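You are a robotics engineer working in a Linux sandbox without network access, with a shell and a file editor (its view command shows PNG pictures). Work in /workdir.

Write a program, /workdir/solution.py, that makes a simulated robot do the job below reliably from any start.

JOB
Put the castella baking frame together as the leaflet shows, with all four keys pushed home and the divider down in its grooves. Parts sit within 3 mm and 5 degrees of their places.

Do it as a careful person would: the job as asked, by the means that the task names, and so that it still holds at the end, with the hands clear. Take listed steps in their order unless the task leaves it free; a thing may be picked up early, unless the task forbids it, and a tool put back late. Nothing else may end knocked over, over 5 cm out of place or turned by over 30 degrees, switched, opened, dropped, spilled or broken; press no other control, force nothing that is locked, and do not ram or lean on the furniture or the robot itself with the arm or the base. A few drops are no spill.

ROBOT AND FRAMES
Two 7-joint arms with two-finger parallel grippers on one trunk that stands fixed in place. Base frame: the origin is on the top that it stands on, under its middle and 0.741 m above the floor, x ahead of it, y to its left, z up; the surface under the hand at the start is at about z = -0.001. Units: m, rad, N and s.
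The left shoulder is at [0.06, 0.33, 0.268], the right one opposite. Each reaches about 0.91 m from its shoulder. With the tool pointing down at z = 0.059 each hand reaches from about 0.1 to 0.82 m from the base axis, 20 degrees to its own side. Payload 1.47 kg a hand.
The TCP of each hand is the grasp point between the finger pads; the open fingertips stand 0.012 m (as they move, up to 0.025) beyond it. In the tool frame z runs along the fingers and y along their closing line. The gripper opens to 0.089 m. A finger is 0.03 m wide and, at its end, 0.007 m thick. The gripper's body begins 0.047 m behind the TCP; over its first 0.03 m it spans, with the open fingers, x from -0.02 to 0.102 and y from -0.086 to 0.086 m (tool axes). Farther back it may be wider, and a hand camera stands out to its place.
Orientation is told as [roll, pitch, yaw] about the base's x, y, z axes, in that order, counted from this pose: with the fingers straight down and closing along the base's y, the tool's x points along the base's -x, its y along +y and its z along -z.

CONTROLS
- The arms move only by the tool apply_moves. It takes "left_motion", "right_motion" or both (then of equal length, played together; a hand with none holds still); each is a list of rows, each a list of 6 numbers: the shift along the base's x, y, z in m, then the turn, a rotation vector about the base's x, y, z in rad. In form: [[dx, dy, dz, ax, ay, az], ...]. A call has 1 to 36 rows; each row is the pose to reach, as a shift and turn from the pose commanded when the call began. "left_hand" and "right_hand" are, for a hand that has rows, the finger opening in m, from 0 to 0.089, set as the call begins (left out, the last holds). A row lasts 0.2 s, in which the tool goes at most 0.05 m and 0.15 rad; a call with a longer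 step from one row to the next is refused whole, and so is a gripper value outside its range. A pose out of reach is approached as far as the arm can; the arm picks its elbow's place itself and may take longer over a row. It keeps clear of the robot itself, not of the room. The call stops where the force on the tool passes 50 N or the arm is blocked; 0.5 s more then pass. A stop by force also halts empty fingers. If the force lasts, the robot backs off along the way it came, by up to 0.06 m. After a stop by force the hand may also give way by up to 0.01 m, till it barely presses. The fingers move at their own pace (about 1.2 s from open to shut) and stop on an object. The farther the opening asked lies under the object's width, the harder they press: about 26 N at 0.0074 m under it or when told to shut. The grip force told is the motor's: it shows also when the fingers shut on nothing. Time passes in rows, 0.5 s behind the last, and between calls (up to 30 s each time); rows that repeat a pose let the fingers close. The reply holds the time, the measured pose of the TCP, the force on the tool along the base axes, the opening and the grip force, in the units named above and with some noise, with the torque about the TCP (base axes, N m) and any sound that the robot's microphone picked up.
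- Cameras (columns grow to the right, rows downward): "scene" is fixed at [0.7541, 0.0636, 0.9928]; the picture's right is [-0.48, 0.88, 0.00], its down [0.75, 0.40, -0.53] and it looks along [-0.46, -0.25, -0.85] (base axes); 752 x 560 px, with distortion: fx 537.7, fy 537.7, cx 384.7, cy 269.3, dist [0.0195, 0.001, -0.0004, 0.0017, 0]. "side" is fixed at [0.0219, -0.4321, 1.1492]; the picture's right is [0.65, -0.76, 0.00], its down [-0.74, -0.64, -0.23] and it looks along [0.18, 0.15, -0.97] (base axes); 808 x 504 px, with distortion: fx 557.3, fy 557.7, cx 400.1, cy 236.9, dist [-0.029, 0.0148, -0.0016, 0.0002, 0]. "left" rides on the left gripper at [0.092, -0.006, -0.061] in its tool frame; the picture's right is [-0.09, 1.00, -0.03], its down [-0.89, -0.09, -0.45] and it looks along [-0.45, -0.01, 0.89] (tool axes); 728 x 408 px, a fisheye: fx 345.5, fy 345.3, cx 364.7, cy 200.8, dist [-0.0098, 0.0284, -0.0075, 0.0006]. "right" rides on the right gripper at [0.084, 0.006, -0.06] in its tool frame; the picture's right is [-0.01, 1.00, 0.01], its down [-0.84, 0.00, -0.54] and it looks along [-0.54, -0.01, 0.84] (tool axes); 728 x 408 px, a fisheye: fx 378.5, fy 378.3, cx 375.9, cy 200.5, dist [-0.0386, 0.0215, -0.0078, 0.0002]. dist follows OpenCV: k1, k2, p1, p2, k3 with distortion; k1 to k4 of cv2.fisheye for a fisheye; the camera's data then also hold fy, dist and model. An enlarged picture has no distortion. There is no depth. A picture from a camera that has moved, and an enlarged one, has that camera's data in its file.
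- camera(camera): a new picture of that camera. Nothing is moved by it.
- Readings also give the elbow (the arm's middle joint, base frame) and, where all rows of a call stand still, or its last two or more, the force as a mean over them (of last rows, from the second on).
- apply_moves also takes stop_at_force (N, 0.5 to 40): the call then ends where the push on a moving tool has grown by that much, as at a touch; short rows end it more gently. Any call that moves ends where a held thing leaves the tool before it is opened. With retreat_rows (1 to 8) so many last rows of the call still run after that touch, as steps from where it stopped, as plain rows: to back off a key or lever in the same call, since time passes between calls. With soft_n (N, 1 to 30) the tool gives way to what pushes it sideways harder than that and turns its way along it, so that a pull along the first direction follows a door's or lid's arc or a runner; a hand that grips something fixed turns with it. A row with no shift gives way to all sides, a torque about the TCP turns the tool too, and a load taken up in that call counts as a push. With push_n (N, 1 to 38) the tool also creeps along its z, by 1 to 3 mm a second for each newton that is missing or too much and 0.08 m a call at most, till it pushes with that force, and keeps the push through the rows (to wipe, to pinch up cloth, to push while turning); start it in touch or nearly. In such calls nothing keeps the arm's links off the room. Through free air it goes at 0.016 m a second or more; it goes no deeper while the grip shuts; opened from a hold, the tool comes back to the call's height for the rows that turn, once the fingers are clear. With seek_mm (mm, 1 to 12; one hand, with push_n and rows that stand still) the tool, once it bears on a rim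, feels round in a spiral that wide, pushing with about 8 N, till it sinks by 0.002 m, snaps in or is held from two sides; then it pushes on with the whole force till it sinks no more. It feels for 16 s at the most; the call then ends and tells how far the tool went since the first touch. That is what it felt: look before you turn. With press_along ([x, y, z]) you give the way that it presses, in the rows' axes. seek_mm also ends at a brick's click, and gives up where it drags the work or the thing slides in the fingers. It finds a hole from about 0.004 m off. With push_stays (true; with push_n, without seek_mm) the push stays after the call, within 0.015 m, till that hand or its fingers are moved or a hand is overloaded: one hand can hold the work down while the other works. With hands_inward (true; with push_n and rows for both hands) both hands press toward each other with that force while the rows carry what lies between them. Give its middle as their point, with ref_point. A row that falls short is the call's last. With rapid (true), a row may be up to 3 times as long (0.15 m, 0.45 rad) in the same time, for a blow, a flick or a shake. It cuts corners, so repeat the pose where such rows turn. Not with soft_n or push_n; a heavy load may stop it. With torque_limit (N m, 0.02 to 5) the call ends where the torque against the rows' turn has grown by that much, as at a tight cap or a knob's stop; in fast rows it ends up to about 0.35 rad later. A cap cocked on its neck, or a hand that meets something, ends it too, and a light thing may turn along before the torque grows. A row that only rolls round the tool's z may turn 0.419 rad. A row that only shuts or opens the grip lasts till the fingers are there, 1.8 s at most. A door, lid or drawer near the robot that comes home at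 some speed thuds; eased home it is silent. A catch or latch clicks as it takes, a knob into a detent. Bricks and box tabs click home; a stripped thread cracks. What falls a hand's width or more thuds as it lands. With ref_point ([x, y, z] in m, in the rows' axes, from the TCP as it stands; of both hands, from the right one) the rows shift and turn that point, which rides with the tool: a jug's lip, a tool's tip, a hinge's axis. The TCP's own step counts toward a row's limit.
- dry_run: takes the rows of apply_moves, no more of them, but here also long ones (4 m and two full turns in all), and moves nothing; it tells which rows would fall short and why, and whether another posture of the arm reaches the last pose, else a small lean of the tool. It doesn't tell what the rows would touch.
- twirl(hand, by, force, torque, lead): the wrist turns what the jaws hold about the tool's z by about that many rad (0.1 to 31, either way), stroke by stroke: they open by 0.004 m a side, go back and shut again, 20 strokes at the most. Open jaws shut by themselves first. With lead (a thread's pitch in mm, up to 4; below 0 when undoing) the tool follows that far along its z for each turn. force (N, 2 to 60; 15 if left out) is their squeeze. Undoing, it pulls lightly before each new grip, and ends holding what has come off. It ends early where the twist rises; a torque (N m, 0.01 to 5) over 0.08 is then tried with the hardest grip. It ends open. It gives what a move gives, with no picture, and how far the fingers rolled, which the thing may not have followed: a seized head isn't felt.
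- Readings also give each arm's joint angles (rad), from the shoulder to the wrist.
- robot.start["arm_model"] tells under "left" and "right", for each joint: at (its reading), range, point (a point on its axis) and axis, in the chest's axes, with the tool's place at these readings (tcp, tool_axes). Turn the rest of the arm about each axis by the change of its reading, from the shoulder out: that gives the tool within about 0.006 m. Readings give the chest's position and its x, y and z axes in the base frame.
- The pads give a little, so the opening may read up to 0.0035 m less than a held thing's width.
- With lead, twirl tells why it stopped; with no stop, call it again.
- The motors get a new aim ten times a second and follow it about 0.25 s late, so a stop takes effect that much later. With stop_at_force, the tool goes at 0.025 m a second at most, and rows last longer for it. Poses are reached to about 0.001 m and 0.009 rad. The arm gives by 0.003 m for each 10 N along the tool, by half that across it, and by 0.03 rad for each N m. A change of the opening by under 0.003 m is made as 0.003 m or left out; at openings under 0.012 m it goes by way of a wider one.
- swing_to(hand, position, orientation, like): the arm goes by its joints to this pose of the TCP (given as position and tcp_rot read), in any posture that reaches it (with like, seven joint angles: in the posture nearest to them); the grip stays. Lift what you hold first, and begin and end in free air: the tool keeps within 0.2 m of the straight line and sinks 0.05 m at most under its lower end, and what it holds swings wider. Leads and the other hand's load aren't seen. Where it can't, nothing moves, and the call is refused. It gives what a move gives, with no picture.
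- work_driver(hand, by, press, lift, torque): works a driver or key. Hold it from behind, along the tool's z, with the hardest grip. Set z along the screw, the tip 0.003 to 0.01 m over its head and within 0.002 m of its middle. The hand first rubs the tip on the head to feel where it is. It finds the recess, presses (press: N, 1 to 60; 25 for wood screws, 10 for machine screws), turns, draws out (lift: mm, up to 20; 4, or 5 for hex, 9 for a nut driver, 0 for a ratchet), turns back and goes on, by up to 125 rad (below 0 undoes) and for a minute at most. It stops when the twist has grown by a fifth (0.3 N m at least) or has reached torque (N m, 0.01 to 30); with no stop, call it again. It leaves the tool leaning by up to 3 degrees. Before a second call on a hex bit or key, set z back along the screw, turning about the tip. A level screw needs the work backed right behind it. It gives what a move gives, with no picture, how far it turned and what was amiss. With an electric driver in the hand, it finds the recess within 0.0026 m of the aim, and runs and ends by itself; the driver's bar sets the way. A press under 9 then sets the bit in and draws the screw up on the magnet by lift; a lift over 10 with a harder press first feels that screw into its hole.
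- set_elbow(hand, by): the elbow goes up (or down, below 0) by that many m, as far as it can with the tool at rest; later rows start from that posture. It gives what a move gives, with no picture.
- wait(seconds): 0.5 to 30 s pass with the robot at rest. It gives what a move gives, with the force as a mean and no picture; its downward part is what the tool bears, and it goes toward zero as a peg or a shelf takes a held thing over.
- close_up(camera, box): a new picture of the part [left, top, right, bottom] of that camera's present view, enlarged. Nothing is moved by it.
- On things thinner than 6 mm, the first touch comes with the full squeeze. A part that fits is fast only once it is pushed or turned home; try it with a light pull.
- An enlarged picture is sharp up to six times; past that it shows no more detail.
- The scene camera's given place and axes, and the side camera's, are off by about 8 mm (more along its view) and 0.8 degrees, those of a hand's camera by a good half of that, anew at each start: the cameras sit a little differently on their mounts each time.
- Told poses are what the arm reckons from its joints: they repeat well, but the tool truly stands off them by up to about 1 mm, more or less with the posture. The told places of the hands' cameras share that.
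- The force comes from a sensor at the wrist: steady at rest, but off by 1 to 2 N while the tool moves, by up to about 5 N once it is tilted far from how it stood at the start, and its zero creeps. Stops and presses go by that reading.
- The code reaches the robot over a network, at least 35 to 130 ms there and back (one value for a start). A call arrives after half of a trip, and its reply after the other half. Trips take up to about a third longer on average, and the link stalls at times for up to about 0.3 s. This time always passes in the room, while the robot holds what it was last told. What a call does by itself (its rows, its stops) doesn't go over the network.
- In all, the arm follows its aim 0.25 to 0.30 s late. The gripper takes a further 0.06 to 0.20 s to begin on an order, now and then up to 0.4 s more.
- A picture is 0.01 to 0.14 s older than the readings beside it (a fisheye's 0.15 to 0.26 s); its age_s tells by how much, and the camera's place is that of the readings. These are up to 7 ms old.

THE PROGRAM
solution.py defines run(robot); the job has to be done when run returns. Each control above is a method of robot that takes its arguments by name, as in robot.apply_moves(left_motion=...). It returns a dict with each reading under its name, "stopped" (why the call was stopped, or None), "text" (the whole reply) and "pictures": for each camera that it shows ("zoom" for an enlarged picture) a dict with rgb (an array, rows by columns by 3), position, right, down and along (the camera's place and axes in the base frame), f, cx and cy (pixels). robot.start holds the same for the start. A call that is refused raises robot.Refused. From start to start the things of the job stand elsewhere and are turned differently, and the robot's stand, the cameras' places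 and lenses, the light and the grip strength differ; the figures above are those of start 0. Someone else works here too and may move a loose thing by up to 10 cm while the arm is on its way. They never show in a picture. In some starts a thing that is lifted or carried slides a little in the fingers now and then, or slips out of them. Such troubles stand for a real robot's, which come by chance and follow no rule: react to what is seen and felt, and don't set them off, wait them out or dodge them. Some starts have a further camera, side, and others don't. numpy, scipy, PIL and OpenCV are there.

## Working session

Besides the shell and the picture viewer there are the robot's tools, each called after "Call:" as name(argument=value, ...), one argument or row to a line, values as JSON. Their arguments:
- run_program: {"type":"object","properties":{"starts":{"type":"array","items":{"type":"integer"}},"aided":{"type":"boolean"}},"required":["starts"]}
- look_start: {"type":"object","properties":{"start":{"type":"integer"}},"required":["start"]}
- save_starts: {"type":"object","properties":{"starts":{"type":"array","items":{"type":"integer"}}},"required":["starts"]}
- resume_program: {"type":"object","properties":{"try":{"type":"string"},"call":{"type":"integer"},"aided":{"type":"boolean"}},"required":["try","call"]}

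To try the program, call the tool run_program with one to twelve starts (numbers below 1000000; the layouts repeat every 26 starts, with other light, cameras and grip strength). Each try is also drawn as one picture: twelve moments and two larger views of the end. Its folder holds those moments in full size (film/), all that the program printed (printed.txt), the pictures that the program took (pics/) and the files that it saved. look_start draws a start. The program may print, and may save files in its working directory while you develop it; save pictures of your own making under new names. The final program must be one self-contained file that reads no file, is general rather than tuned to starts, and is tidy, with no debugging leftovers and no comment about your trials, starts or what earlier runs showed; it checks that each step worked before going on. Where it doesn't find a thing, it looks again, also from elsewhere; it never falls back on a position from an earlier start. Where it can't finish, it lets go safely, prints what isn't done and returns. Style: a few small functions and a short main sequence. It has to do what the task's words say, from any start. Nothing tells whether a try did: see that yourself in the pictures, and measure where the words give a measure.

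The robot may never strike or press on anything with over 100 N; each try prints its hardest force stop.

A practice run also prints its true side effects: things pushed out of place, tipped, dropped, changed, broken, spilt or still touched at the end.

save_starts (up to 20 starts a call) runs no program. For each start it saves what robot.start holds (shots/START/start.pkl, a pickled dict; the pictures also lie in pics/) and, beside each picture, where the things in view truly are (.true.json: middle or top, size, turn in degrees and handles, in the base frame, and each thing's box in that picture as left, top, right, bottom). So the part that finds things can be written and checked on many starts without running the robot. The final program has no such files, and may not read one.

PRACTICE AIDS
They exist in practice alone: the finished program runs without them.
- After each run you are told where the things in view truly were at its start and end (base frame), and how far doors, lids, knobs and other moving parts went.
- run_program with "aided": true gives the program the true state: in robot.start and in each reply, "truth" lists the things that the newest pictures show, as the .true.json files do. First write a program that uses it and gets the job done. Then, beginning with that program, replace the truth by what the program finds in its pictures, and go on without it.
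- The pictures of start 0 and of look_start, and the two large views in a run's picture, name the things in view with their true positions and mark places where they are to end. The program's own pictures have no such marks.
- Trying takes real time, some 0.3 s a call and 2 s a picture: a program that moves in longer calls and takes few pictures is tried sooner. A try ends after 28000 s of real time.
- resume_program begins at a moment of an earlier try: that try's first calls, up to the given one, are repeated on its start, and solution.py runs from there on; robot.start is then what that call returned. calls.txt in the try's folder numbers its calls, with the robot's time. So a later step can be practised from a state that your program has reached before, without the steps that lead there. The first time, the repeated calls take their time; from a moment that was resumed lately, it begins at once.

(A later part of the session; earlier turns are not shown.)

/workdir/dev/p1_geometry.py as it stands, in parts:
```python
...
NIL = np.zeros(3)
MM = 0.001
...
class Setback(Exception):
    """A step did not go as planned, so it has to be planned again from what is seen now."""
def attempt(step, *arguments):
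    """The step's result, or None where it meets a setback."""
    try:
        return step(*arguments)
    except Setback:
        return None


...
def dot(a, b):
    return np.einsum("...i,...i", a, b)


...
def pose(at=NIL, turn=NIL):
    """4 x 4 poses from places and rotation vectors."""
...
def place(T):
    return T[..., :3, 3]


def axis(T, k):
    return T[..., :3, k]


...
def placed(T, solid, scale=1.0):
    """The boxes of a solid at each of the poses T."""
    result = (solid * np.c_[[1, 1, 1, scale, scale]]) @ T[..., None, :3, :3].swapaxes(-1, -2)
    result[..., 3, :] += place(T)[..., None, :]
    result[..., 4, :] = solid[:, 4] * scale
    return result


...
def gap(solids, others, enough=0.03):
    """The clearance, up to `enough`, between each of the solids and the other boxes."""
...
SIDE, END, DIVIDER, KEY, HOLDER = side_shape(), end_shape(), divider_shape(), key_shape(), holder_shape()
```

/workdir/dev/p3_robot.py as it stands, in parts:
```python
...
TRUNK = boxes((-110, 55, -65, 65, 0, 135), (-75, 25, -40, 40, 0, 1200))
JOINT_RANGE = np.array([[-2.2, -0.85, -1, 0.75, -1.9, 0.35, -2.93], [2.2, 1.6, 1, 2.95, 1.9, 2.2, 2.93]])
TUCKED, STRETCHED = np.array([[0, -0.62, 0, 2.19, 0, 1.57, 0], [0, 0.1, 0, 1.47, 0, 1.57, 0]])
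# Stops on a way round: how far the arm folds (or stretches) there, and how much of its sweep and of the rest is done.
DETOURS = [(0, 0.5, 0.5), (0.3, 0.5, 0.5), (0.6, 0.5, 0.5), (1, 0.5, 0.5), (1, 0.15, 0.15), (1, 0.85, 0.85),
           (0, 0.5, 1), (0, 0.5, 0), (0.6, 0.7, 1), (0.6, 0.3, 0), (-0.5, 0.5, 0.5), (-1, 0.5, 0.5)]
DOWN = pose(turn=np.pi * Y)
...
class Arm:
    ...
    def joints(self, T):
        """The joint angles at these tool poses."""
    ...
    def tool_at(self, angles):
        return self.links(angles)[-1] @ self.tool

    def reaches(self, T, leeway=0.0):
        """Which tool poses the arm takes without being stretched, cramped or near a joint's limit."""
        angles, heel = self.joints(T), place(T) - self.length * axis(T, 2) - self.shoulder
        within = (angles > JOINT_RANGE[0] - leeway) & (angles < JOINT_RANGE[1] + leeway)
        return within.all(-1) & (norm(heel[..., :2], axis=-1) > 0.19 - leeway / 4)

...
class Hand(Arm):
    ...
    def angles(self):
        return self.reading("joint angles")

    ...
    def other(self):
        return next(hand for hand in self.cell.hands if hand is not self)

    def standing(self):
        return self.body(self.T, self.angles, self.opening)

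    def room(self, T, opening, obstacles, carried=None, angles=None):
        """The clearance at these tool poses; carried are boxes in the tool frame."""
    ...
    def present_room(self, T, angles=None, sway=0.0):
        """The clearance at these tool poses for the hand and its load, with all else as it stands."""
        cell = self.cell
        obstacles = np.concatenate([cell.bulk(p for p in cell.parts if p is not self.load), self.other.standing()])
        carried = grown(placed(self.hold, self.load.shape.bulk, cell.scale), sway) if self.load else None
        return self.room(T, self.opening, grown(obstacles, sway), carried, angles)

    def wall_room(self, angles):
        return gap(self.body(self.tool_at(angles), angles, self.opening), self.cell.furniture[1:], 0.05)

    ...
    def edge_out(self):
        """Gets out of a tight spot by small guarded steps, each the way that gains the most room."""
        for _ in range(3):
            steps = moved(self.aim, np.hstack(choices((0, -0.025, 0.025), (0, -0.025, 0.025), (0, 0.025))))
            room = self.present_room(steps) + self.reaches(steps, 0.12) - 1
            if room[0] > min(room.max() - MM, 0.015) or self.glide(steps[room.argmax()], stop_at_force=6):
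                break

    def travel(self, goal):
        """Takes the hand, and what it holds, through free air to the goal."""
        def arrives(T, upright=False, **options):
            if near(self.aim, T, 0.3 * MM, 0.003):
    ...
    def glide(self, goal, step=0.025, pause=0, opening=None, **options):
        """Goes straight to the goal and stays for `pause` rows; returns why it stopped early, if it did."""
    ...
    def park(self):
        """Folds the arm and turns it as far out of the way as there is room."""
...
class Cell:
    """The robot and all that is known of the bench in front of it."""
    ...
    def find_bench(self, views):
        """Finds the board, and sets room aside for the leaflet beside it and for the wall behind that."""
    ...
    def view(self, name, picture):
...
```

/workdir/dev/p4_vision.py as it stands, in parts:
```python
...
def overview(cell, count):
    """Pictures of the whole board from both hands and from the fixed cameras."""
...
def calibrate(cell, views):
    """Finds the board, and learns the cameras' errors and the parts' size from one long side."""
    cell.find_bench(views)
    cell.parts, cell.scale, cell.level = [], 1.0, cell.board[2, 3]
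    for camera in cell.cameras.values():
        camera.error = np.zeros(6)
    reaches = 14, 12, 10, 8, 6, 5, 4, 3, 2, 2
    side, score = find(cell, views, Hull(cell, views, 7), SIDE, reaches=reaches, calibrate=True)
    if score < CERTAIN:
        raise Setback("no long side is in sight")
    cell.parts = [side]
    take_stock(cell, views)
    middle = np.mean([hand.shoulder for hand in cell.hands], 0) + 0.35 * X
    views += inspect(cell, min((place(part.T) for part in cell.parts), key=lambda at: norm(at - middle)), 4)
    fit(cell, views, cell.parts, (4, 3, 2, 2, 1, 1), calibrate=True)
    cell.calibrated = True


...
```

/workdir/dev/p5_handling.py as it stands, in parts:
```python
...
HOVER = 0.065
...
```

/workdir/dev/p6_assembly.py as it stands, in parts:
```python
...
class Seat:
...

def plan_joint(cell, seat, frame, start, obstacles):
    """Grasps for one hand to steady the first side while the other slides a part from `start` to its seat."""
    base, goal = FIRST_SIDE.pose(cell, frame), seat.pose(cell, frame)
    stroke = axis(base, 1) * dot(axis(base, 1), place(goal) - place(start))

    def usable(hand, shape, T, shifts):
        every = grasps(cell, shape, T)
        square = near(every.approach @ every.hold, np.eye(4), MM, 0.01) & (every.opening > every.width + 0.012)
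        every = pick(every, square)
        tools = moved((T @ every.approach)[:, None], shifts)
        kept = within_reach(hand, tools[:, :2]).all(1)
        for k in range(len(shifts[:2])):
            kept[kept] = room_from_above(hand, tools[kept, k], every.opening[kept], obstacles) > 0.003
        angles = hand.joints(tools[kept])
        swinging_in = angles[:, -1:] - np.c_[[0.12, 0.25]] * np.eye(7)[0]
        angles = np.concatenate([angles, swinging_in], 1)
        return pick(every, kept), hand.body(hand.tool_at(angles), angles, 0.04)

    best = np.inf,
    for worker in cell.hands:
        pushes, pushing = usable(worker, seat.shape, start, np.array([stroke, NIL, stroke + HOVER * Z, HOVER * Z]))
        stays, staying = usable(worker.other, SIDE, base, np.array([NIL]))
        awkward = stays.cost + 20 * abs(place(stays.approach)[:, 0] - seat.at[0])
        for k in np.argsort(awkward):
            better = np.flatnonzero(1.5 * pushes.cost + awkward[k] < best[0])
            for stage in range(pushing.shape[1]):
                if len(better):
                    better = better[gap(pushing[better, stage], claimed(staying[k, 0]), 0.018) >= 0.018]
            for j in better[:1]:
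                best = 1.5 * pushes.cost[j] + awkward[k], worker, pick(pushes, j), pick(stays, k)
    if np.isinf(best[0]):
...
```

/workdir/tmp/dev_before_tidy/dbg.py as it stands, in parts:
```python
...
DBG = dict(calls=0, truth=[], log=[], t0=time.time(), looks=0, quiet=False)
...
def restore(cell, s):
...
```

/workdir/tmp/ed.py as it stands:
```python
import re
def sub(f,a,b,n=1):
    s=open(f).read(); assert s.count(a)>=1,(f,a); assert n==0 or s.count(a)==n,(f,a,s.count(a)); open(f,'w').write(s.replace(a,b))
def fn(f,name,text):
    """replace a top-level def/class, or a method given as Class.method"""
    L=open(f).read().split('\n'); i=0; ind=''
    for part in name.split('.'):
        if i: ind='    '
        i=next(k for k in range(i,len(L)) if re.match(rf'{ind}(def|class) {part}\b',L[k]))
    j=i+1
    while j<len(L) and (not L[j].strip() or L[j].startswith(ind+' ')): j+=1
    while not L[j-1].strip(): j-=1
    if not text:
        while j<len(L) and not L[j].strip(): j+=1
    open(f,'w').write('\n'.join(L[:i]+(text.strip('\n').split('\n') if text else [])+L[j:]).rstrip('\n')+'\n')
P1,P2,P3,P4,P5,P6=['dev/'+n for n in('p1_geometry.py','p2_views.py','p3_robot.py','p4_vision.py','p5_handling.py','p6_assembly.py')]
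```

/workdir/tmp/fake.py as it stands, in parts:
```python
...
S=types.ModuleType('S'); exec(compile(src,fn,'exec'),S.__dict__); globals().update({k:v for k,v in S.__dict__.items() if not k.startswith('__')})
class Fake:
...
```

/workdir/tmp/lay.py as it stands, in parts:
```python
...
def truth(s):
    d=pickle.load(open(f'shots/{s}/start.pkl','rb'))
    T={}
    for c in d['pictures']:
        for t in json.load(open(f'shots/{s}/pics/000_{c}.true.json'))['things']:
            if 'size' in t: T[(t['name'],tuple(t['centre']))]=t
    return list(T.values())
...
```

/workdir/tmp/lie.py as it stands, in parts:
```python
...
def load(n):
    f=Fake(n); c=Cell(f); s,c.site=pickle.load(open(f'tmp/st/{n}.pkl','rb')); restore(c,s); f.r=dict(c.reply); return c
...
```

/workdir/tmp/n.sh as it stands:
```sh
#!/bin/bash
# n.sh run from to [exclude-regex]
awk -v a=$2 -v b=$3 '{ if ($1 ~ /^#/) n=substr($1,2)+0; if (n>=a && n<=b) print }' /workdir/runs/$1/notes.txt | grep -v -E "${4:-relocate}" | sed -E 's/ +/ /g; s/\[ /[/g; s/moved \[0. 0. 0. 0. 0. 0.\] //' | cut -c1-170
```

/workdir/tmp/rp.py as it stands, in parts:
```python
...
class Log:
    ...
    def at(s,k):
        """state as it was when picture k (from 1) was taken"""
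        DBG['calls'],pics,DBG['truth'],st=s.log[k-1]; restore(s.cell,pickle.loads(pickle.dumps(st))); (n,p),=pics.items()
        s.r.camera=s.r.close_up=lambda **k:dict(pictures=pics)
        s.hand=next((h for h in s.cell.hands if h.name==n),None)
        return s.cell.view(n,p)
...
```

Call:
resume_program(
  try="039_start223",
  call=109,
  aided=true,
)

```text
start 223: the program ran to its end; ended at 229 s after 9 calls; force stops 0; side effects: castella side is still touched; castella end is still touched; picture: runs/040_start223/film.png
truly, at the start (base frame, m): long frame side middle [0.426, 0.031, 0.041], turned -84.0 degrees; short frame end middle [0.377, -0.011, 0.041], turned 13.0 degrees; long frame side middle [0.885, 0.082, 0.041], turned 29.0 degrees; loaf divider middle [0.295, -0.01, 0.041], turned -170.0 degrees; frame key middle [0.195, 0.058, 0.056], turned -168.0 degrees; frame key middle [0.208, -0.005, 0.056], turned -168.0 degrees; short frame end middle [0.702, 0.034, 0.041], turned 0.0 degrees; frame key middle [0.221, -0.069, 0.056], turned -168.0 degrees; frame key middle [0.233, -0.132, 0.056], turned -168.0 degrees; key holder middle [0.213, -0.033, 0.029], turned -168.0 degrees; leaflet middle [0.598, -0.224, 0.124], turned -170.0 degrees; green prep board middle [0.552, 0.052, -0.003], turned -170.0 degrees
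truly, at the end (base frame, m): long frame side middle [0.323, 0.003, 0.041], turned -79.0 degrees; short frame end middle [0.437, 0.13, 0.042], turned -80.0 degrees; long frame side middle [0.885, 0.082, 0.041], turned 29.0 degrees; loaf divider middle [0.295, -0.01, 0.041], turned -170.0 degrees; frame key middle [0.195, 0.058, 0.056], turned -168.0 degrees; frame key middle [0.208, -0.005, 0.056], turned -168.0 degrees; short frame end middle [0.702, 0.034, 0.041], turned 0.0 degrees; frame key middle [0.221, -0.069, 0.056], turned -168.0 degrees; frame key middle [0.233, -0.132, 0.056], turned -168.0 degrees; green prep board middle [0.552, 0.052, -0.003], turned -170.0 degrees; key holder middle [0.213, -0.033, 0.029], turned -168.0 degrees; leaflet middle [0.598, -0.224, 0.124], turned -170.0 degrees
truly, parts that move: bag sealer power button slides from 0 (shut) to 4 (open) mm: -0 at the start, -0 to -0 on the way, -0 at the end
start [506.3 140.9  64. ] [0.28 0.65 0.01 1.62 0.23 1.38 0.36] [-0.3  0.3  0. ] [ 0.03  0.11 -0.06] [-0.5  0.   0. ] [314.4  92.1  67.3] gap 44 (np.int64(13), np.int64(12)) None
[ 1.06  0.31 -0.03  2.15  0.02  0.68  2.41]
0 [502.5 139.8  63.8] [0.28 0.63 0.02 1.64 0.23 1.38 0.36] [-0.8  0.1 -0.2] [ 0.04 -0.05 -0.01] [-0.5  0.1  0. ] [314.4  92.1  67.3] gap 43 (np.int64(13), np.int64(12)) None
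1 [499.9 140.   64.1] [0.28 0.62 0.02 1.66 0.23 1.36 0.36] [ 3.   0.8 -0.6] [ 0.05 -0.07 -0.04] [-3.1 -0.5  0.6] [313.3  92.2  67. ] gap 44 (np.int64(13), np.int64(12)) None
2 [498.  140.1  64.9] [0.28 0.61 0.02 1.67 0.23 1.35 0.36] [ 6.3  1.5 -0.5] [ 0.04 -0.08 -0.07] [-5.7 -1.7  1.8] [311.5  92.1  67.2] gap 44 (np.int64(13), np.int64(12)) None
3 [496.2 140.6  65.6] [0.28 0.6  0.02 1.69 0.24 1.34 0.36] [ 9.3  2.2 -0.6] [ 0.03 -0.19 -0.02] [-8.9 -2.9  2.9] [309.7  92.1  67.1] gap 44 (np.int64(13), np.int64(12)) None
4 [494.3 140.2  66. ] [0.29 0.59 0.02 1.7  0.23 1.33 0.36] [12.6  3.3 -1.7] [ 0.09 -0.24 -0.11] [-11.5  -3.9   4. ] [308.   92.2  67. ] gap 44 (np.int64(13), np.int64(12)) None
5 [492.3 140.3  66.5] [0.29 0.58 0.01 1.72 0.24 1.33 0.36] [15.2  3.8 -1.9] [ 0.1  -0.32 -0.09] [-14.   -4.5   4.8] [306.4  92.1  67.2] gap 45 (np.int64(13), np.int64(12)) None
calls 118 pictures 3 real 301 cpu 1
```

```bash
cd /workdir && bash tmp/n.sh 039_start223 313 440 relocate | grep -v -E 'look |key' | cut -c1-150 | head -44
```

```text
#316 long side moved [0.3 -0.1 0. 0. 0. -3.9] sup 0.96/107 err [-0.5 0.2 -0.5 -0.3 0. ]
#316 short end moved [0.9 -0.3 0. 0. 0. -3. ] sup 0.90/170 err [-0.9 0.6 -0.5 0.1 0. ]
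#318 long side moved [0.3 0.1 0. 0. 0. -2. ] sup 1.00/69 err [-0.2 0.3 -0.5 -0.4 0. ]
#321 grip long side 0.0299 0.0193 [-1.1 -0.1 -0.2]
#322 SETBACK assemble join slide_home take
Setback: the fingers did not close on the long side.
#346 long side sup 0.83/701 err [-1.2 0.5 -0.5 0.4 0. ]
#346 short end sup 0.74/852 err [-0.9 0.7 -0.5 -0.1 0. ]
#346 short end sup 0.85/897 err [-1.2 0.9 -0.5 0.2 0. ]
#346 divider sup 0.84/377 err [-1.8 0.3 -0.5 0.4 0. ]
#346 long side sup 0.72/835 err [-1. 0.8 -0.5 -0.1 0. ]
#346 joint left 8.4 [0.04 0. 0.02] [-0.72 0. -0.7 ] [-0.09 0. 0.03] [0. 0. -1.]
#348 short end moved [0.5 -0.3 0. 0. 0. -2.1] sup 0.93/170 err [-0.7 0.6 -0.5 0.1 0. ]
#348 long side moved [0.5 -0.3 0. 0. 0. -1.1] sup 0.93/111 err [-0.7 0.3 -0.5 0.3 0. ]
#350 long side moved [-0.7 0.4 0. 0. 0. 1.8] sup 1.00/47 err [-1.3 0.7 -0.5 0.4 0. ]
#353 grip long side 0.0195 0.0193 [-0.2 -0.5 1.4]
#356 short end moved [5.9 0.1 0. 0. 0. 1.3] sup 0.87/46 err [0.2 -0.3 -0.5 0.2 0. ]
#359 grip short end 0.0195 0.0193 [-0.7 0.2 -0.3]
#360 slid False [-0.21 0.55 0.01 0.76 3.22 2.12] [-0.4 0.6 -0.3] [-0.8 -0.4 1.4]
#361 STOP apply_moves stopped in row 8 (left hand): the force on the tool changed by as much as was asked; the commanded pose now lies on the row's li
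#361 slid True [34.72 7.61 0.21 0.59 -2.94 -5.44] [0. 1.2 -0.3] [-2.2 -0.4 -0.2]
#369 short end moved [8.9 2.8 0. 0. 0. 0.9] sup 0.95/150 err [-0.2 0.7 -0.5 0.1 0. ]
#369 long side moved [-0.1 0.1 0. 0. 0. -0.3] sup 0.93/182 err [-0.3 0.4 -0.5 -0.5 0. ]
#369 home [-0.54 68.7 0. ]
#369 joint left 8.42 [0.06 0. 0.02] [-0.52 0. -0.85] [-0.09 0. 0.03] [0. 0. -1.]
#373 short end moved [-0.7 -0. 0. 0. 0. -0.3] sup 0.94/170 err [-0.9 0.7 -0.5 0.1 0. ]
#373 long side moved [-0.7 -0.1 0. 0. 0. -0. ] sup 0.95/108 err [-1. 0.3 -0.5 -0.5 0. ]
#375 long side moved [0.3 -0.4 0. 0. 0. -1.5] sup 0.91/71 err [-0.7 -0.1 -0.5 -0.6 0. ]
#378 grip long side 0.0192 0.0193 [-0.6 -0.1 0. ]
#381 short end moved [1.6 -0.7 0. 0. 0. 3.9] sup 0.88/101 err [0.7 -0.1 -0.5 0.4 0. ]
#384 grip short end 0.0195 0.0193 [-0.6 0.1 -0.2]
#385 slid False [-0.09 -0.08 -0.19 -3.74 1.27 -0.12] [-0.5 0.2 -0.4] [-0.5 0.1 0.6]
#386 STOP apply_moves stopped in row 7 (left hand): the force on the tool changed by as much as was asked; the commanded pose now lies on the row's li
#386 slid True [39.49 8.25 0.31 -2.37 -9.68 -1.62] [0.2 0.8 -0.4] [-1.7 -0.9 1. ]
#394 short end moved [7.4 3.4 0. 0. 0. -4.9] sup 0.95/170 err [-1.7 0.3 -0.5 0.4 0. ]
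#394 long side moved [-1.4 0.3 0. 0. 0. 2.1] sup 0.92/197 err [-1.9 0.5 -0.5 0.1 0. ]
#394 home [1.05 68.79 0. ]
#394 joint left 7.2 [0.02 0. 0.03] [0. 0. -1.] [0. 0. 0.03] [0. 0. -1.]
#398 short end moved [1.6 -1.5 0. 0. 0. -1. ] sup 0.96/170 err [-0.1 -1.2 -0.5 0.3 0. ]
#398 long side moved [1.7 -1.4 0. 0. 0. -2.1] sup 0.92/111 err [-0.3 -1. -0.5 -0. 0. ]
#400 long side moved [-1.1 1.5 0. 0. 0. 0.6] sup 1.00/70 err [-1.4 0.5 -0.5 -0. 0. ]
#403 grip long side 0.0299 0.0193 [-1.1 -0.5 1.5]
#404 SETBACK assemble join slide_home take
Setback: the fingers did not close on the long side.
```

```bash
cd /workdir && grep -A1 SETBACK runs/039_start219/notes.txt | grep -v '^--' | paste - - | cut -c1-130 | head -36; bash tmp/n.sh 039_start219 0 130 relocate | cut -c1-130 | head -40
```

```text
#27 SETBACK assemble lay_first_side fetch lift take_up take travel find_way route	Setback: the right hand has no clear way.
#42 SETBACK assemble lay_first_side fetch lift take_up take travel find_way route	Setback: the right hand has no clear way.
#55 SETBACK assemble lay_first_side fetch lift take_up take travel find_way route	Setback: the right hand has no clear way.
#132 SETBACK assemble join fetch lift take_up take look	Setback: a short end is not where it was.
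#161 SETBACK assemble join fetch lift take_up take look	Setback: a short end is not where it was.
#194 SETBACK assemble join set_down travel arrives glide take_reply check_load	Setback: a short end slipped out of the left hand.
#352 SETBACK assemble join	Setback: a short end does not go home.
#380 SETBACK assemble join set_down travel arrives glide take_reply check_load	Setback: a short end slipped out of the left hand.
#424 SETBACK assemble join fetch lift take_up take look	Setback: a short end is not where it was.
#475 SETBACK assemble join slide_home take look	Setback: a short end is not where it was.
#512 SETBACK assemble join slide_home take look	Setback: a short end is not where it was.
#575 SETBACK assemble join slide_home take look	Setback: a short end is not where it was.
#672 SETBACK assemble join slide_home study look	Setback: a short end is not where it was.
#746 SETBACK assemble insert_keys lower_into look	Setback: a short end is not where it was.
#786 SETBACK assemble join fetch lift take_up take	Setback: the fingers met something beside the short end.
#910 SETBACK assemble join slide_home study look	Setback: a short end is not where it was.
#947 SETBACK assemble account_for_keys	Setback: a key is nowhere to be seen.
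#1003 SETBACK assemble join fetch lift take_up take	Setback: the fingers met something beside the short end.
#1082 SETBACK assemble insert_keys lower_into look	Setback: a short end is not where it was.
#1128 SETBACK assemble account_for_keys	Setback: a key is nowhere to be seen.
#1217 SETBACK assemble insert_divider fetch lift take_up take look	Setback: a divider is not where it was.
#1376 SETBACK assemble join	Setback: a short end does not go home.
#1459 SETBACK assemble join fetch lift take_up take	Setback: the fingers met something beside the short end.
#1538 SETBACK survey take_stock	Setback: a short end is nowhere to be seen.
#1573 SETBACK survey take_stock	Setback: a short end is nowhere to be seen.
#1622 SETBACK survey take_stock	Setback: a divider is nowhere to be seen.
#1657 SETBACK survey take_stock	Setback: a short end is nowhere to be seen.
#1693 SETBACK survey take_stock	Setback: a long side is nowhere to be seen.
#1729 SETBACK survey take_stock	Setback: a long side is nowhere to be seen.
#1765 SETBACK survey take_stock	Setback: a long side is nowhere to be seen.
#1802 SETBACK survey take_stock	Setback: a long side is nowhere to be seen.
#1850 SETBACK survey take_stock	Setback: a short end is nowhere to be seen.
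#1897 SETBACK survey take_stock	Setback: a short end is nowhere to be seen.
#1935 SETBACK survey take_stock	Setback: a long side is nowhere to be seen.
#1996 SETBACK survey take_stock	Setback: a divider is nowhere to be seen.
#2032 SETBACK survey take_stock	Setback: a long side is nowhere to be seen.
#15 found long side [0.62 -0.17 0.04] [0. 0. 1.] 0.602
#15 found key holder [0.17 -0.11 0.03] [0. 0. 1.] 0.713
#15 found short end [0.32 -0.12 0.04] [0. 0. 1.] 0.894
#15 found short end [0.57 -0.18 0.04] [0. 0. 1.] 0.863
#15 found divider [0.27 -0.14 0.04] [0. 0. 1.] 0.713
#15 found key [0.18 -0.08 0.05] [0. 0. 1.] 0.751
#15 found key [0.16 -0.14 0.05] [0. 0. 1.] 0.788
#15 found key [0.17 -0.2 0.05] [0. 0. 1.] 0.721
#15 found key [0.19 -0.02 0.05] [0. 0. 1.] 0.773
#26 key 0.758 [0. -0. 1.] [-1.3 0.3 -2. 3.5 0. ]
#26 key 0.761 [-0. -0. 1.] [-1.2 -0.4 -1.7 0.4 0. ]
#26 key 0.802 [-0.01 0.02 1. ] [-0.6 -0.5 -1.7 -2.4 1. ]
#26 key 0.829 [0. -0. 1.] [-0.8 -0.2 -2. -1. 0. ]
#26 site 1.14 38.6 [0.48 -0.09 0.04] [0.98 -0.17 0. ]
#26 site 1.32 38.7 [0.46 -0.06 0.04] [-0.17 -0.98 0. ]
#26 site 1.53 38.7 [0.52 -0.07 0.04] [-0.17 -0.98 0. ]
#26 site 1.58 38.6 [0.45 -0.13 0.04] [0.98 -0.17 0. ]
#26 lift long side right 3.07 0.0364 [-0.09 0. 0.03] [0. 0. -1.]
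#27 SETBACK assemble lay_first_side fetch lift take_up take travel find_way route
Setback: the right hand has no clear way.
#42 look left 7 pic 18 view [-0.03 -0.11 -0.21 -0.49 0.28 -0.31]
#42 long side sup 0.80/440 err [1.7 -1.4 -1.5 -0.2 0. ]
#42 long side sup 0.83/479 err [0.5 -1.5 -1.5 -0.2 0. ]
#42 key holder sup 0.92/221 err None
#42 short end sup 0.84/499 err [-0.3 -0.4 -1.5 -0.3 0. ]
#42 short end sup 0.83/555 err [0.1 -1.1 -1.5 -0. 0. ]
#42 divider sup 0.79/299 err [-0.5 -0.6 -1.5 -0.3 0. ]
#42 key sup 0.86/143 err [-1.2 -0. -2. 3.2 0. ]
#42 key sup 0.88/214 err [-1.2 -0.4 -1.7 5. 0. ]
#42 key sup 0.76/236 err [-1.1 -1.3 -1.5 1.2 1. ]
#42 key sup 0.69/144 err [-1.2 -0.6 -2. 1.9 0. ]
#42 key 0.825 [-0. -0. 1.] [-1.2 -0.9 -1.3 5.2 0. ]
#42 key 0.866 [-0. -0. 1.] [-1.3 -0.4 -2.4 2.7 0. ]
#42 key 0.764 [-0.02 0.03 1. ] [-1.1 -1.3 -1.5 1.3 1. ]
#42 key 0.687 [-0. -0. 1.] [-0.7 -0.6 -2.3 2.2 0. ]
#42 site 1.14 38.9 [0.48 -0.09 0.04] [0.98 -0.17 0. ]
#42 site 1.32 38.9 [0.46 -0.06 0.04] [-0.17 -0.98 0. ]
#42 site 1.53 39.1 [0.52 -0.07 0.04] [-0.17 -0.98 0. ]
#42 site 1.58 38.8 [0.45 -0.13 0.04] [0.98 -0.17 0. ]
#42 lift long side right 3.12 0.0364 [-0.09 0. 0.03] [0. 0. -1.]
```

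```bash
cd /workdir && head -60 runs/039_start219/calls.txt | awk '{printf "%s:%s ", $1, $4}'; echo; cat > tmp/t1.py <<'EOF'
from rp import *
L=Log('039_start219'); print([ (e[0],list(e[1])[0]) for e in L.log[:34]])
pickle.dump((L.r.start,L.log[:60]),open('tmp/l219.pkl','wb'))
for k in (0,6,8,12,20,26):
    st=L.log[k][3]; B,h,F=st['board']; r=st['reply']
    print(L.log[k][0],place(B),axis(B,1),h,r['right_position'],r['right_joint angles'],{n:(e/MM).round(1) for n,(e,t) in st['cams'].items() if n in('left','right')})
L.at(1); c=L.cell; h=c.hands[1]; B=h.standing()
for n,o in (('leaflet',c.furniture[:1]),('wall',c.furniture[1:2]),('wall2',c.furniture[2:]),('trunk',TRUNK),('other',h.other.standing())): print(n,(gap(B[:,None],o)/MM).round())
print(L.r.start['right_position'],L.r.start['right_joint angles'],h.reaches(h.T,0.12),h.joints(h.T))
EOF
PYTHONPATH=$PYTHONPATH:tmp python tmp/t1.py
```

```text
1:swing_to 2:swing_to 3:camera 4:swing_to 5:camera 6:swing_to 7:camera 8:swing_to 9:camera 10:swing_to 11:camera 12:swing_to 13:swing_to 14:camera 15:camera 16:swing_to 17:swing_to 18:camera 19:swing_to 20:camera 21:swing_to 22:camera 23:swing_to 24:camera 25:swing_to 26:swing_to 27:apply_moves 28:swing_to 29:swing_to 30:camera 31:swing_to 32:camera 33:swing_to 34:camera 35:swing_to 36:camera 37:swing_to 38:swing_to 39:swing_to 40:camera 41:camera 42:camera 43:swing_to 44:swing_to 45:camera 46:swing_to 47:camera 48:swing_to 49:camera 50:swing_to 51:camera 52:swing_to 53:swing_to 54:camera 55:camera 56:swing_to 57:swing_to 58:camera 59:swing_to 60:camera 
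[(3, 'left'), (5, 'left'), (7, 'left'), (9, 'left'), (11, 'left'), (14, 'scene'), (15, 'side'), (18, 'left'), (20, 'left'), (22, 'left'), (24, 'left'), (30, 'left'), (32, 'left'), (34, 'left'), (36, 'left'), (40, 'right'), (41, 'scene'), (42, 'side'), (45, 'left'), (47, 'left'), (49, 'left'), (51, 'left'), (54, 'scene'), (55, 'side'), (58, 'left'), (60, 'left'), (62, 'left'), (64, 'left'), (69, 'right'), (71, 'right'), (73, 'scene'), (74, 'side'), (77, 'right'), (84, 'right')]
3 [ 0.53 -0.14  0.01] [-0.17 -0.98  0.  ] [0.44 0.18] [0.1035, -0.7279, 0.3358] [-1.443, -0.265, -0.014, 2.007, -0.007, 1.4, 2.087] {'right': array([0., 0., 0., 0., 0., 0.]), 'left': array([0., 0., 0., 0., 0., 0.])}
15 [ 0.53 -0.14  0.01] [-0.17 -0.98  0.  ] [0.44 0.18] [0.1037, -0.7278, 0.3358] [-1.443, -0.265, -0.014, 2.007, -0.007, 1.4, 2.087] {'right': array([0., 0., 0., 0., 0., 0.]), 'left': array([0., 0., 0., 0., 0., 0.])}
20 [ 0.53 -0.14  0.01] [-0.17 -0.98  0.  ] [0.43 0.18] [0.1036, -0.7277, 0.3359] [-1.443, -0.265, -0.014, 2.007, -0.007, 1.401, 2.087] {'right': array([0., 0., 0., 0., 0., 0.]), 'left': array([-2.3, -1.1,  6.3, -5.4, -4.1,  0.7])}
32 [ 0.53 -0.14  0.01] [-0.17 -0.98  0.  ] [0.43 0.18] [0.1028, -0.7277, 0.3359] [-1.443, -0.267, -0.016, 2.007, -0.009, 1.401, 2.086] {'right': array([0., 0., 0., 0., 0., 0.]), 'left': array([-2.2, -1.3,  5.4, -5.9, -5.6,  1.9])}
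49 [ 0.53 -0.14  0.01] [-0.17 -0.98  0.  ] [0.43 0.18] [-0.0601, -0.5124, 0.3988] [-1.939, -0.417, -0.054, 1.943, -0.131, 2.119, -0.028] {'right': array([0., 0., 0., 0., 0., 0.]), 'left': array([-2.2, -1.3,  5.4, -5.9, -5.6,  1.9])}
62 [ 0.53 -0.14  0.01] [-0.17 -0.98  0.  ] [0.43 0.18] [-0.0601, -0.5124, 0.3988] [-1.939, -0.417, -0.054, 1.943, -0.131, 2.119, -0.028] {'right': array([0., 0., 0., 0., 0., 0.]), 'left': array([-2.2, -1.3,  5.4, -5.9, -5.6,  1.9])}
leaflet [30. 30. 30. 30. 30. 30. 30. 30. 30. 30. 30. 30. 30. 30. 30.]
wall [30. 30. 30. 30. 30. 30. 30. 30. 30. 30. 30. 30. 30. 30. 30.]
wall2 [30. 30. 30. 30. 30. 30. 30. 30. 30. 18. 30. 30. 25. 19. 30.]
trunk [30. 30. 30. 30. 30. 30. 30. 30. 30. 30. 30. 30. 30. 30. 30.]
other [30. 30. 30. 30. 30. 30. 30. 30. 30. 30. 30. 30. 30. 30. 30.]
[0.2546, -0.6797, 0.3059] [-1.401, -0.281, 0.297, 2.093, 0.084, 1.319, 2.004] True [-1.46 -0.27 -0.    2.01 -0.    1.4   2.08]
```

```bash
cd /workdir && cat > tmp/e.py <<'EOF'
from ed import *
sub(P6,'''    def usable(hand, shape, T, shifts):
''','''    def usable(hand, shape, T, shifts, obstacles):
''')
sub(P6,'''        pushes, pushing = usable(worker, seat.shape, start, np.array([stroke, NIL, stroke + HOVER * Z, HOVER * Z]))
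        stays, staying = usable(worker.other, SIDE, base, np.array([NIL]))
''','''        pushes, pushing = usable(worker, seat.shape, start, stages, others)
        stays, staying = usable(worker.other, SIDE, base, NIL[None], np.concatenate([others, seated]))
''')
sub(P6,'''def plan_joint(cell, seat, frame, start, obstacles):''','''def plan_joint(cell, seat, frame, start, others):''')
sub(P6,'''    stroke = axis(base, 1) * dot(axis(base, 1), place(goal) - place(start))
''','''    stroke = axis(base, 1) * dot(axis(base, 1), place(goal) - place(start))
    stages, seated = np.array([stroke, NIL, stroke + HOVER * Z, HOVER * Z]), placed(goal, seat.shape.bulk, cell.scale)
''')
EOF
grep -c 'np.concatenate(\[others, seated\])' dev/p6_assembly.py || PYTHONPATH=$PYTHONPATH:tmp python tmp/e.py; grep -n 'seated' dev/p6_assembly.py; cat tmp/fake.py; cat tmp/first.py | head -30
```

```text
0
53:    stages, seated = np.array([stroke, NIL, stroke + HOVER * Z, HOVER * Z]), placed(goal, seat.shape.bulk, cell.scale)
71:        stays, staying = usable(worker.other, SIDE, base, NIL[None], np.concatenate([others, seated]))
321:    note("seated", change(where(), part.T) / MM)
"""kinematic stand-in: checks the planners only"""
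import sys,pickle,time,subprocess,types,traceback; sys.path[:0]=['tmp']
import numpy as np
from lay import truth
src=subprocess.run("cat dev/p[0-9]_*.py dev/dbg.py | grep -v '^from p[0-9]_'",shell=True,capture_output=True,text=True).stdout
import os
fn=f'/tmp/sol_{os.getpid()}.py'; open(fn,'w').write(src)
S=types.ModuleType('S'); exec(compile(src,fn,'exec'),S.__dict__); globals().update({k:v for k,v in S.__dict__.items() if not k.startswith('__')})
class Fake:
    class Refused(Exception): pass
    def __init__(s,n):
        s.start=pickle.load(open(f'shots/{n}/start.pkl','rb')); s.r={k:v for k,v in s.start.items() if k!='pictures'}; s.r['stopped']=None; s.n=0
    def put(s,h,T):
        s.r[h.name+'_position']=place(T).tolist(); s.r[h.name+'_tcp_rot']=Rotation.from_matrix((T@DOWN)[:3,:3]).as_euler('xyz').tolist(); s.r[h.name+'_joint angles']=h.joints(T).tolist()
    def swing_to(s,hand,position,orientation,like):
        DBG['calls']+=1
        h=[h for h in DBG['cell'].hands if h.name==hand][0]
        s.put(h,pose(np.array(position),Rotation.from_euler('xyz',orientation).as_rotvec())@DOWN); return dict(s.r)
    def wait(s,**k): return dict(s.r)
    def apply_moves(s,**k):
        DBG['calls']+=1; cell=DBG['cell']
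        for h in cell.hands:
            if h.name+'_motion' in k:
                rows=np.array(k[h.name+'_motion']); d=np.diff(np.r_[np.zeros((1,6)),rows],axis=0)
                assert len(rows)<=36 and norm(d[:,:3],axis=1).max()<=.05 and norm(d[:,3:],axis=1).max()<=.15,'refused'
                T=moved(h.aim,rows[-1,:3],rows[-1,3:]); s.put(h,T)
                if not h.reaches(T,.25): print('   !! unreachable glide',h.name,h.joints(T))
                if h.name+'_hand' in k:
                    w=k[h.name+'_hand']
                    for p in cell.parts:
                        if p.shape is not HOLDER and (abs(apply(inv(p.T)@T,PAD+.024*Z)/cell.scale-p.shape.bulk[0,3])<p.shape.bulk[0,4]).all(1).any():
                            w=max(w,2*cell.scale*p.shape.bulk[0,4,abs(p.T[:3,:3].T@axis(T,1)).argmax()]-.002)
                    s.r[h.name+'_grip_width']=w
        return dict(s.r,stopped='touch' if k.get('stop_at_force')==3 else None)
def trial(n,quiet=True,tweak=None):
    DBG.update(calls=0,quiet=quiet); tr=truth(n%26) if n%26 not in(6,7) else pickle.load(open(__import__('glob').glob(f'runs/01[0-3]_start{n%26}/log.pkl')[-1],'rb'))[2]; count={}
    def survey(cell):
        if cell.calibrated: return
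        for h in cell.hands[::-1]: h.park()
        cell.scale=[max(t['size'])/.266 for t in tr if 'long' in t['name']][0]; b=[t for t in tr if 'board' in t['name']][0]; cell.level=b['foot_top_z'][1]
        B=pose([*b['centre'][:2],cell.level],Z*np.radians(b['yaw'])); S.find_board=lambda *a:(B,np.array(b['size'][:2])/2)
        cell.find_bench([cell.view(k,p) for k,p in cell.robot.start['pictures'].items()]); S.find_board=find_board
        cell.parts=[Part(SHAPES[t['name']],pose(t['centre'],Z*np.radians(t['yaw']+(0 if 'long' in t['name'] else 90))),'frame key'!=t['name']) for t in tr if t['name'] in SHAPES]
        for p in cell.parts:
            if p.resting: p.T=cell.settled(p.shape,p.T)
        assert len(cell.parts)==10,len(cell.parts)
        if tweak: tweak(cell)
        cell.calibrated=True
    def look(hand,parts,watched=None):
        count[watched]=count.get(watched,0)+1
    def carry_(*a): count['carry']=count.get('carry',0)+1; return set_down(*a)
    S.survey,S.look,S.set_down=survey,look,carry_; S.find_again=lambda *a:count.update(drag=count.get("drag",0)+1)
    t=time.time(); S.PATIENCE=3
    import io,contextlib; out=io.StringIO() if quiet else sys.stdout
    try:
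        with contextlib.redirect_stdout(out): S._run(Fake(n))
        res=out.getvalue() if quiet else ''; res='ok' if res.replace('Setback: fell.\n','')=='The frame is together.\n' else ('RECOVERED ' if 'together' in res else '')+' | '.join(dict.fromkeys(res.splitlines()[:-1]))
    except Setback as e: res='SETBACK '+str(e)+' | '+' > '.join(f.name for f in traceback.extract_tb(e.__traceback__)[2:])
    except Exception: res=traceback.format_exc()[-900:]
    print(n,res,'calls',DBG['calls'],count,'cpu %.0f'%(time.time()-t),flush=True)
if __name__=='__main__':
    for a in sys.argv[1:]:
        if a!='-v': trial(int(a),'-v' not in sys.argv)
"""the first moves against the wall as placed by the true board"""
from fake import *
import glob
DBG['quiet']=True
for n in map(int,sys.argv[1:]):
    tr=truth(n%26) if n%26 not in(6,7) else pickle.load(open(glob.glob(f'runs/01[0-3]_start{n%26}/log.pkl')[-1],'rb'))[2]
    b=[t for t in tr if 'board' in t['name']][0]
    B=pose([*b['centre'][:2],.006],Z*np.radians(b['yaw']))
    W=placed(B,boxes((-350, -140, 378, 600, 0, 1500), (-350, 250, 520, 600, 0, 1500))); LF=placed(B @ pose(0.178 * Y, -0.52 * X), boxes((-252, 252, 0, 35, -20, 297)))
    r=Fake(n); c=Cell(r); gaps=[]; put=r.put
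    def put2(h,T):
        A=np.linspace(h.angles,h.joints(T),20); Bd=h.body(h.tool_at(A),A,.089); g=gap(Bd,W); gaps.append((g[0],g.min(),gap(Bd,LF).min())); put(h,T)
    r.put=put2; c.picture=lambda name:name
    try:
        c.find_bench([c.view(k,p) for k,p in r.start['pictures'].items()]); k=len(gaps); V=overview(c,5); g=(np.array(gaps)/MM).round()
        e=change(np.eye(4),inv(B)@c.board)[[0,1,5]]/MM
        if k or g[:,1:].min()<3 or V.count('left')<5 or V.count('right')<5 or abs(e).max()>25: print(n,'board',e.round(),'leave',g[:k].tolist(),'rest',g[k:,1:].min(0),g[k:,1].argmin(),g[0,0],V.count('left'),V.count('right'))
    except Setback as e: print(n,e)
```

```bash
cd /workdir && cat > tmp/t1.py <<'EOF'
from fake import *
start,log=pickle.load(open('tmp/l219.pkl','rb')); DBG['quiet']=True
base=list(S.DETOURS)
for extra in ([],[(1,0,0)],[(1.4,0,0)],[(1.4,0.15,0.15)],[(1,-0.15,0)],[(1,0,1)],[(1,0,.5)],[(1.4,.5,.5)]):
    r=Fake(11); r.start=start; c=Cell(r); restore(c,pickle.loads(pickle.dumps(log[12][3]))); r.r=dict(c.reply); h=c.hands[1]; c.hands[0].park()
    S.DETOURS=base+extra; res=[]
    for sweep,spin in ((.3,2),(.3,0),(.3,-2),(.8,2),(.8,-1),(0,0)):
        goal=h.tool_at(TUCKED+[sweep,.4,0,-.4,0,0,spin]); res.append((round(h.present_room(goal)/MM),bool(attempt(h.route,goal))))
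    print(extra,res)
A=np.linspace(h.angles,np.r_[h.angles[0],TUCKED[1:6],h.angles[6]],8); print((h.wall_room(A)/MM).round())
for spin in (2,1,0,-1,-2):
  for t in (0,-.2):
    A=np.linspace(TUCKED+[-1.5,t,0,-t,0,0,spin],TUCKED+[0,t,0,-t,0,0,spin],8); print(spin,t,(h.wall_room(A)/MM).round(),(h.present_room(h.tool_at(A),A)/MM).round())
EOF
PYTHONPATH=$PYTHONPATH:tmp python tmp/t1.py
```

```text
[] [(30, False), (30, False), (30, False), (30, False), (30, False), (30, False)]
[(1, 0, 0)] [(30, False), (30, False), (30, False), (30, False), (30, False), (30, False)]
[(1.4, 0, 0)] [(30, False), (30, False), (30, False), (30, False), (30, False), (30, False)]
[(1.4, 0.15, 0.15)] [(30, False), (30, False), (30, False), (30, False), (30, False), (30, False)]
[(1, -0.15, 0)] [(30, False), (30, False), (30, False), (30, False), (30, False), (30, False)]
[(1, 0, 1)] [(30, False), (30, False), (30, False), (30, False), (30, False), (30, False)]
[(1, 0, 0.5)] [(30, False), (30, False), (30, False), (30, False), (30, False), (30, False)]
[(1.4, 0.5, 0.5)] [(30, False), (30, False), (30, False), (30, False), (30, False), (30, False)]
[23. 26. 17. 11. 14. 18. 22. 25.]
2 0 [ 41. -15. -27.   3.  37.  50.  50.  50.] [ 30. -15. -27.   3.  30.  30.  30.  30.]
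2 -0.2 [50. 24. 13. 35. 50. 50. 50. 50.] [30. 24. 13. 30. 30. 30. 30. 30.]
1 0 [ 50. -13. -24. -34.  18.  50.  50.  50.] [ 30. -13. -24. -34.  18.  30.  30.  30.]
1 -0.2 [50. 25. 16. -2. 41. 50. 50. 50.] [30. 25. 16. -2. 30. 30. 30. 30.]
0 0 [ 50. -13. -67. -11.  37.  50.  50.  50.] [ 30. -13. -67. -11.  30.  30.  30.  30.]
0 -0.2 [ 50.  10. -28.  21.  50.  50.  50.  50.] [ 30.  10. -28.  21.  30.  30.  30.  30.]
-1 0 [  6. -39. -23.   3.  37.  50.  50.  50.] [  6. -39. -23.   3.  30.  30.  30.  30.]
-1 -0.2 [20.  6. 13. 35. 50. 50. 50. 50.] [20.  6. 13. 30. 30. 30. 30. 30.]
-2 0 [ 26. -13. -28.   1.  37.  50.  50.  50.] [ 26. -13. -28.   1.  30.  30.  30.  30.]
-2 -0.2 [50. 24. 12. 33. 50. 50. 50. 50.] [30. 24. 12. 30. 30. 30. 30. 30.]
```

```bash
cd /workdir && cat > tmp/e.py <<'EOF'
from ed import *
sub(P3,'''TUCKED, STRETCHED = np.array([[0, -0.62, 0, 2.19, 0, 1.57, 0], [0, 0.1, 0, 1.47, 0, 1.57, 0]])
''','''FOLDED, TUCKED, STRETCHED = (np.array([0, lean, 0, 1.57 - lean, 0, 1.57, 0]) for lean in (-0.82, -0.62, 0.1))
''')
sub(P3,'''(-0.5, 0.5, 0.5), (-1, 0.5, 0.5)]''','''(-0.5, 0.5, 0.5), (-1, 0.5, 0.5), (0, 0, 1)]''')
sub(P3,'''"""Gets out of a tight spot by small guarded steps, each the way that gains the most room."""''',
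'''"""Gets out of a tight spot by small guarded steps toward more room; an empty arm then folds to the front."""''')
sub(P3,'''self.glide(steps[room.argmax()], stop_at_force=6):
                break
''','''self.glide(steps[room.argmax()], stop_at_force=6):
                break
        folded = self.tool_at(np.r_[FOLDED[:6], np.copysign(2.4, self.angles[6])])
        if not self.load and attempt(self.route, folded):
            self.travel(folded)
''')
sub(P4,'''    cell.find_bench(views)
    cell.parts, cell.scale''','''    cell.find_bench(views)
    for hand in cell.hands:
        if sum(view.camera.name == hand.name for view in views) < 3:
            raise Setback(f"the {hand.name} hand finds too few places to look from")
    cell.parts, cell.scale''')
EOF
grep -c FOLDED dev/p3_robot.py || PYTHONPATH=$PYTHONPATH:tmp python tmp/e.py
cat > tmp/first2.py <<'EOF'
"""the first overview, with the board misjudged"""
from fake import *
import glob
DBG['quiet']=True; rng=np.random.default_rng(int(os.environ.get('SEED',0))); bad=0
for n in map(int,sys.argv[1:]):
  tr=truth(n%26) if n%26 not in(6,7) else pickle.load(open(glob.glob(f'runs/01[0-3]_start{n%26}/log.pkl')[-1],'rb'))[2]
  b=[t for t in tr if 'board' in t['name']][0]; B=pose([*b['centre'][:2],.006],Z*np.radians(b['yaw'])); out=[]
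  for rep in range(6):
    r=Fake(n); c=Cell(r); c.picture=lambda name:name
    E=B@pose(rng.normal(0,[.012,.009,0]),Z*rng.normal(0,.015)); S.find_board=lambda *a:(E,np.array(b['size'][:2])/2); S.print_beside=lambda T,v:axis(T,1)@axis(B,1)
    try:
        c.find_bench([]); V=overview(c,5); res=(V.count('left'),V.count('right'))
    except Setback as e: res=str(e)
    if res!=(5,5): out.append(res)
  if out: print(n,out)
EOF
export PYTHONPATH=$PYTHONPATH:tmp OMP_NUM_THREADS=1; cat > tmp/t1.py <<'EOF'
from fake import *
start,log=pickle.load(open('tmp/l219.pkl','rb')); DBG['quiet']=True
for k in (0,12,20):
    r=Fake(11); r.start=start; c=Cell(r); restore(c,pickle.loads(pickle.dumps(log[k][3]))); r.r=dict(c.reply); c.picture=lambda name:name
    print(overview(c,5))
EOF
python tmp/t1.py; time (python tmp/first2.py $(seq 0 2 25) & python tmp/first2.py $(seq 1 2 25); wait)
```

```text
0
['left', 'left', 'left', 'left', 'left', 'right', 'right', 'right', 'right', 'right', 'scene', 'side']
['left', 'left', 'left', 'left', 'left', 'right', 'right', 'right', 'right', 'right', 'scene', 'side']
['left', 'left', 'left', 'left', 'left', 'right', 'right', 'right', 'right', 'right', 'scene', 'side']
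real	0m30.929s
user	1m0.716s
sys	0m0.311s
```

```bash
cd /workdir && grep -E 'found|SETBACK|lift key|drag|hand over' runs/039_start224/notes.txt | sed -n '10,40p' | tr -s ' ' | cut -c1-150; echo; grep -E 'found|SETBACK' runs/039_start220/notes.txt | tr -s ' '| head -4; grep -E 'found|SETBACK' runs/034_start48/notes.txt | tr -s ' '| head -4; grep -h -m1 'found long' runs/03[4-9]*/notes.txt | awk '{print $NF}' | sort | tr '\n' ' '
```

```text
#124 SETBACK assemble join slide_home study look
#146 found key [ 0.13 -0.01 0.01] [0. 1. 0.] 0.829
#212 lift key left 3.13 0.0384 [0. 0.02 0.04] [ 0. -1. 0.]
#227 hand over [ 0.64 -0.01 0.08] [0. 0. 0.04] [ 0. 0. -1.]
#227 lift key left 3.13 0.0384 [ 0. 0.02 -0.01] [ 0. -1. 0.]
#260 SETBACK assemble insert_keys lower_into look
#296 found key [ 0.18 -0.11 0.05] [0. 0. 1.] 0.45
#296 SETBACK assemble account_for_keys
#332 found key [ 0.18 -0.11 0.05] [0. 0. 1.] 0.493
#332 SETBACK assemble account_for_keys
#356 found key [ 0.13 -0.19 0.01] [ 0. -1. 0.] 0.733
#356 lift key right 6.09 0.0599 [ 0. -0.03 0.02] [-0.52 0.85 0. ]
#371 hand over [ 0.64 -0.01 0.08] [0. 0. 0.04] [ 0. 0. -1.]
#371 lift key left 3.22 0.0384 [ 0. -0.02 -0.01] [0. 1. 0.]
#410 lift key right 2.18 0.031 [0.01 0. 0.04] [-0.3 0. -0.96]
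#431 lift key left 2.3 0.031 [0. 0. 0.05] [ 0. 0. -1.]
#548 found key [0.55 0.06 0.05] [0. 0. 1.] 0.709

#39 found long side [ 0.79 -0.06 0.05] [-0.01 0.01 1. ] 0.444
#39 SETBACK survey calibrate take_stock
#66 found long side [ 0.79 -0.06 0.05] [0. 0. 1.] 0.809
#66 found key holder [ 0.19 -0.07 0.04] [0. 0. 1.] 0.805
#43 found long side [0.41 0.32 0.05] [0. 0. 1.] 0.596
#43 SETBACK survey calibrate take_stock
#74 found long side [0.41 0.32 0.05] [0. 0. 1.] 0.837
#74 found key holder [ 0.38 -0.35 0.04] [0. 0. 1.] 0.767
0.444 0.596 0.602 0.715 0.742 0.742 0.747 0.772 0.775 0.782 0.8 0.803 0.806 0.809 0.816 0.82 0.821 0.83 0.832 0.836 0.852 0.852 0.858 0.859 0.861 0.862 0.866 0.869 0.875 0.879 0.88 0.88 0.884 0.891 0.892 0.899 0.9 0.902 0.905 0.939 
```

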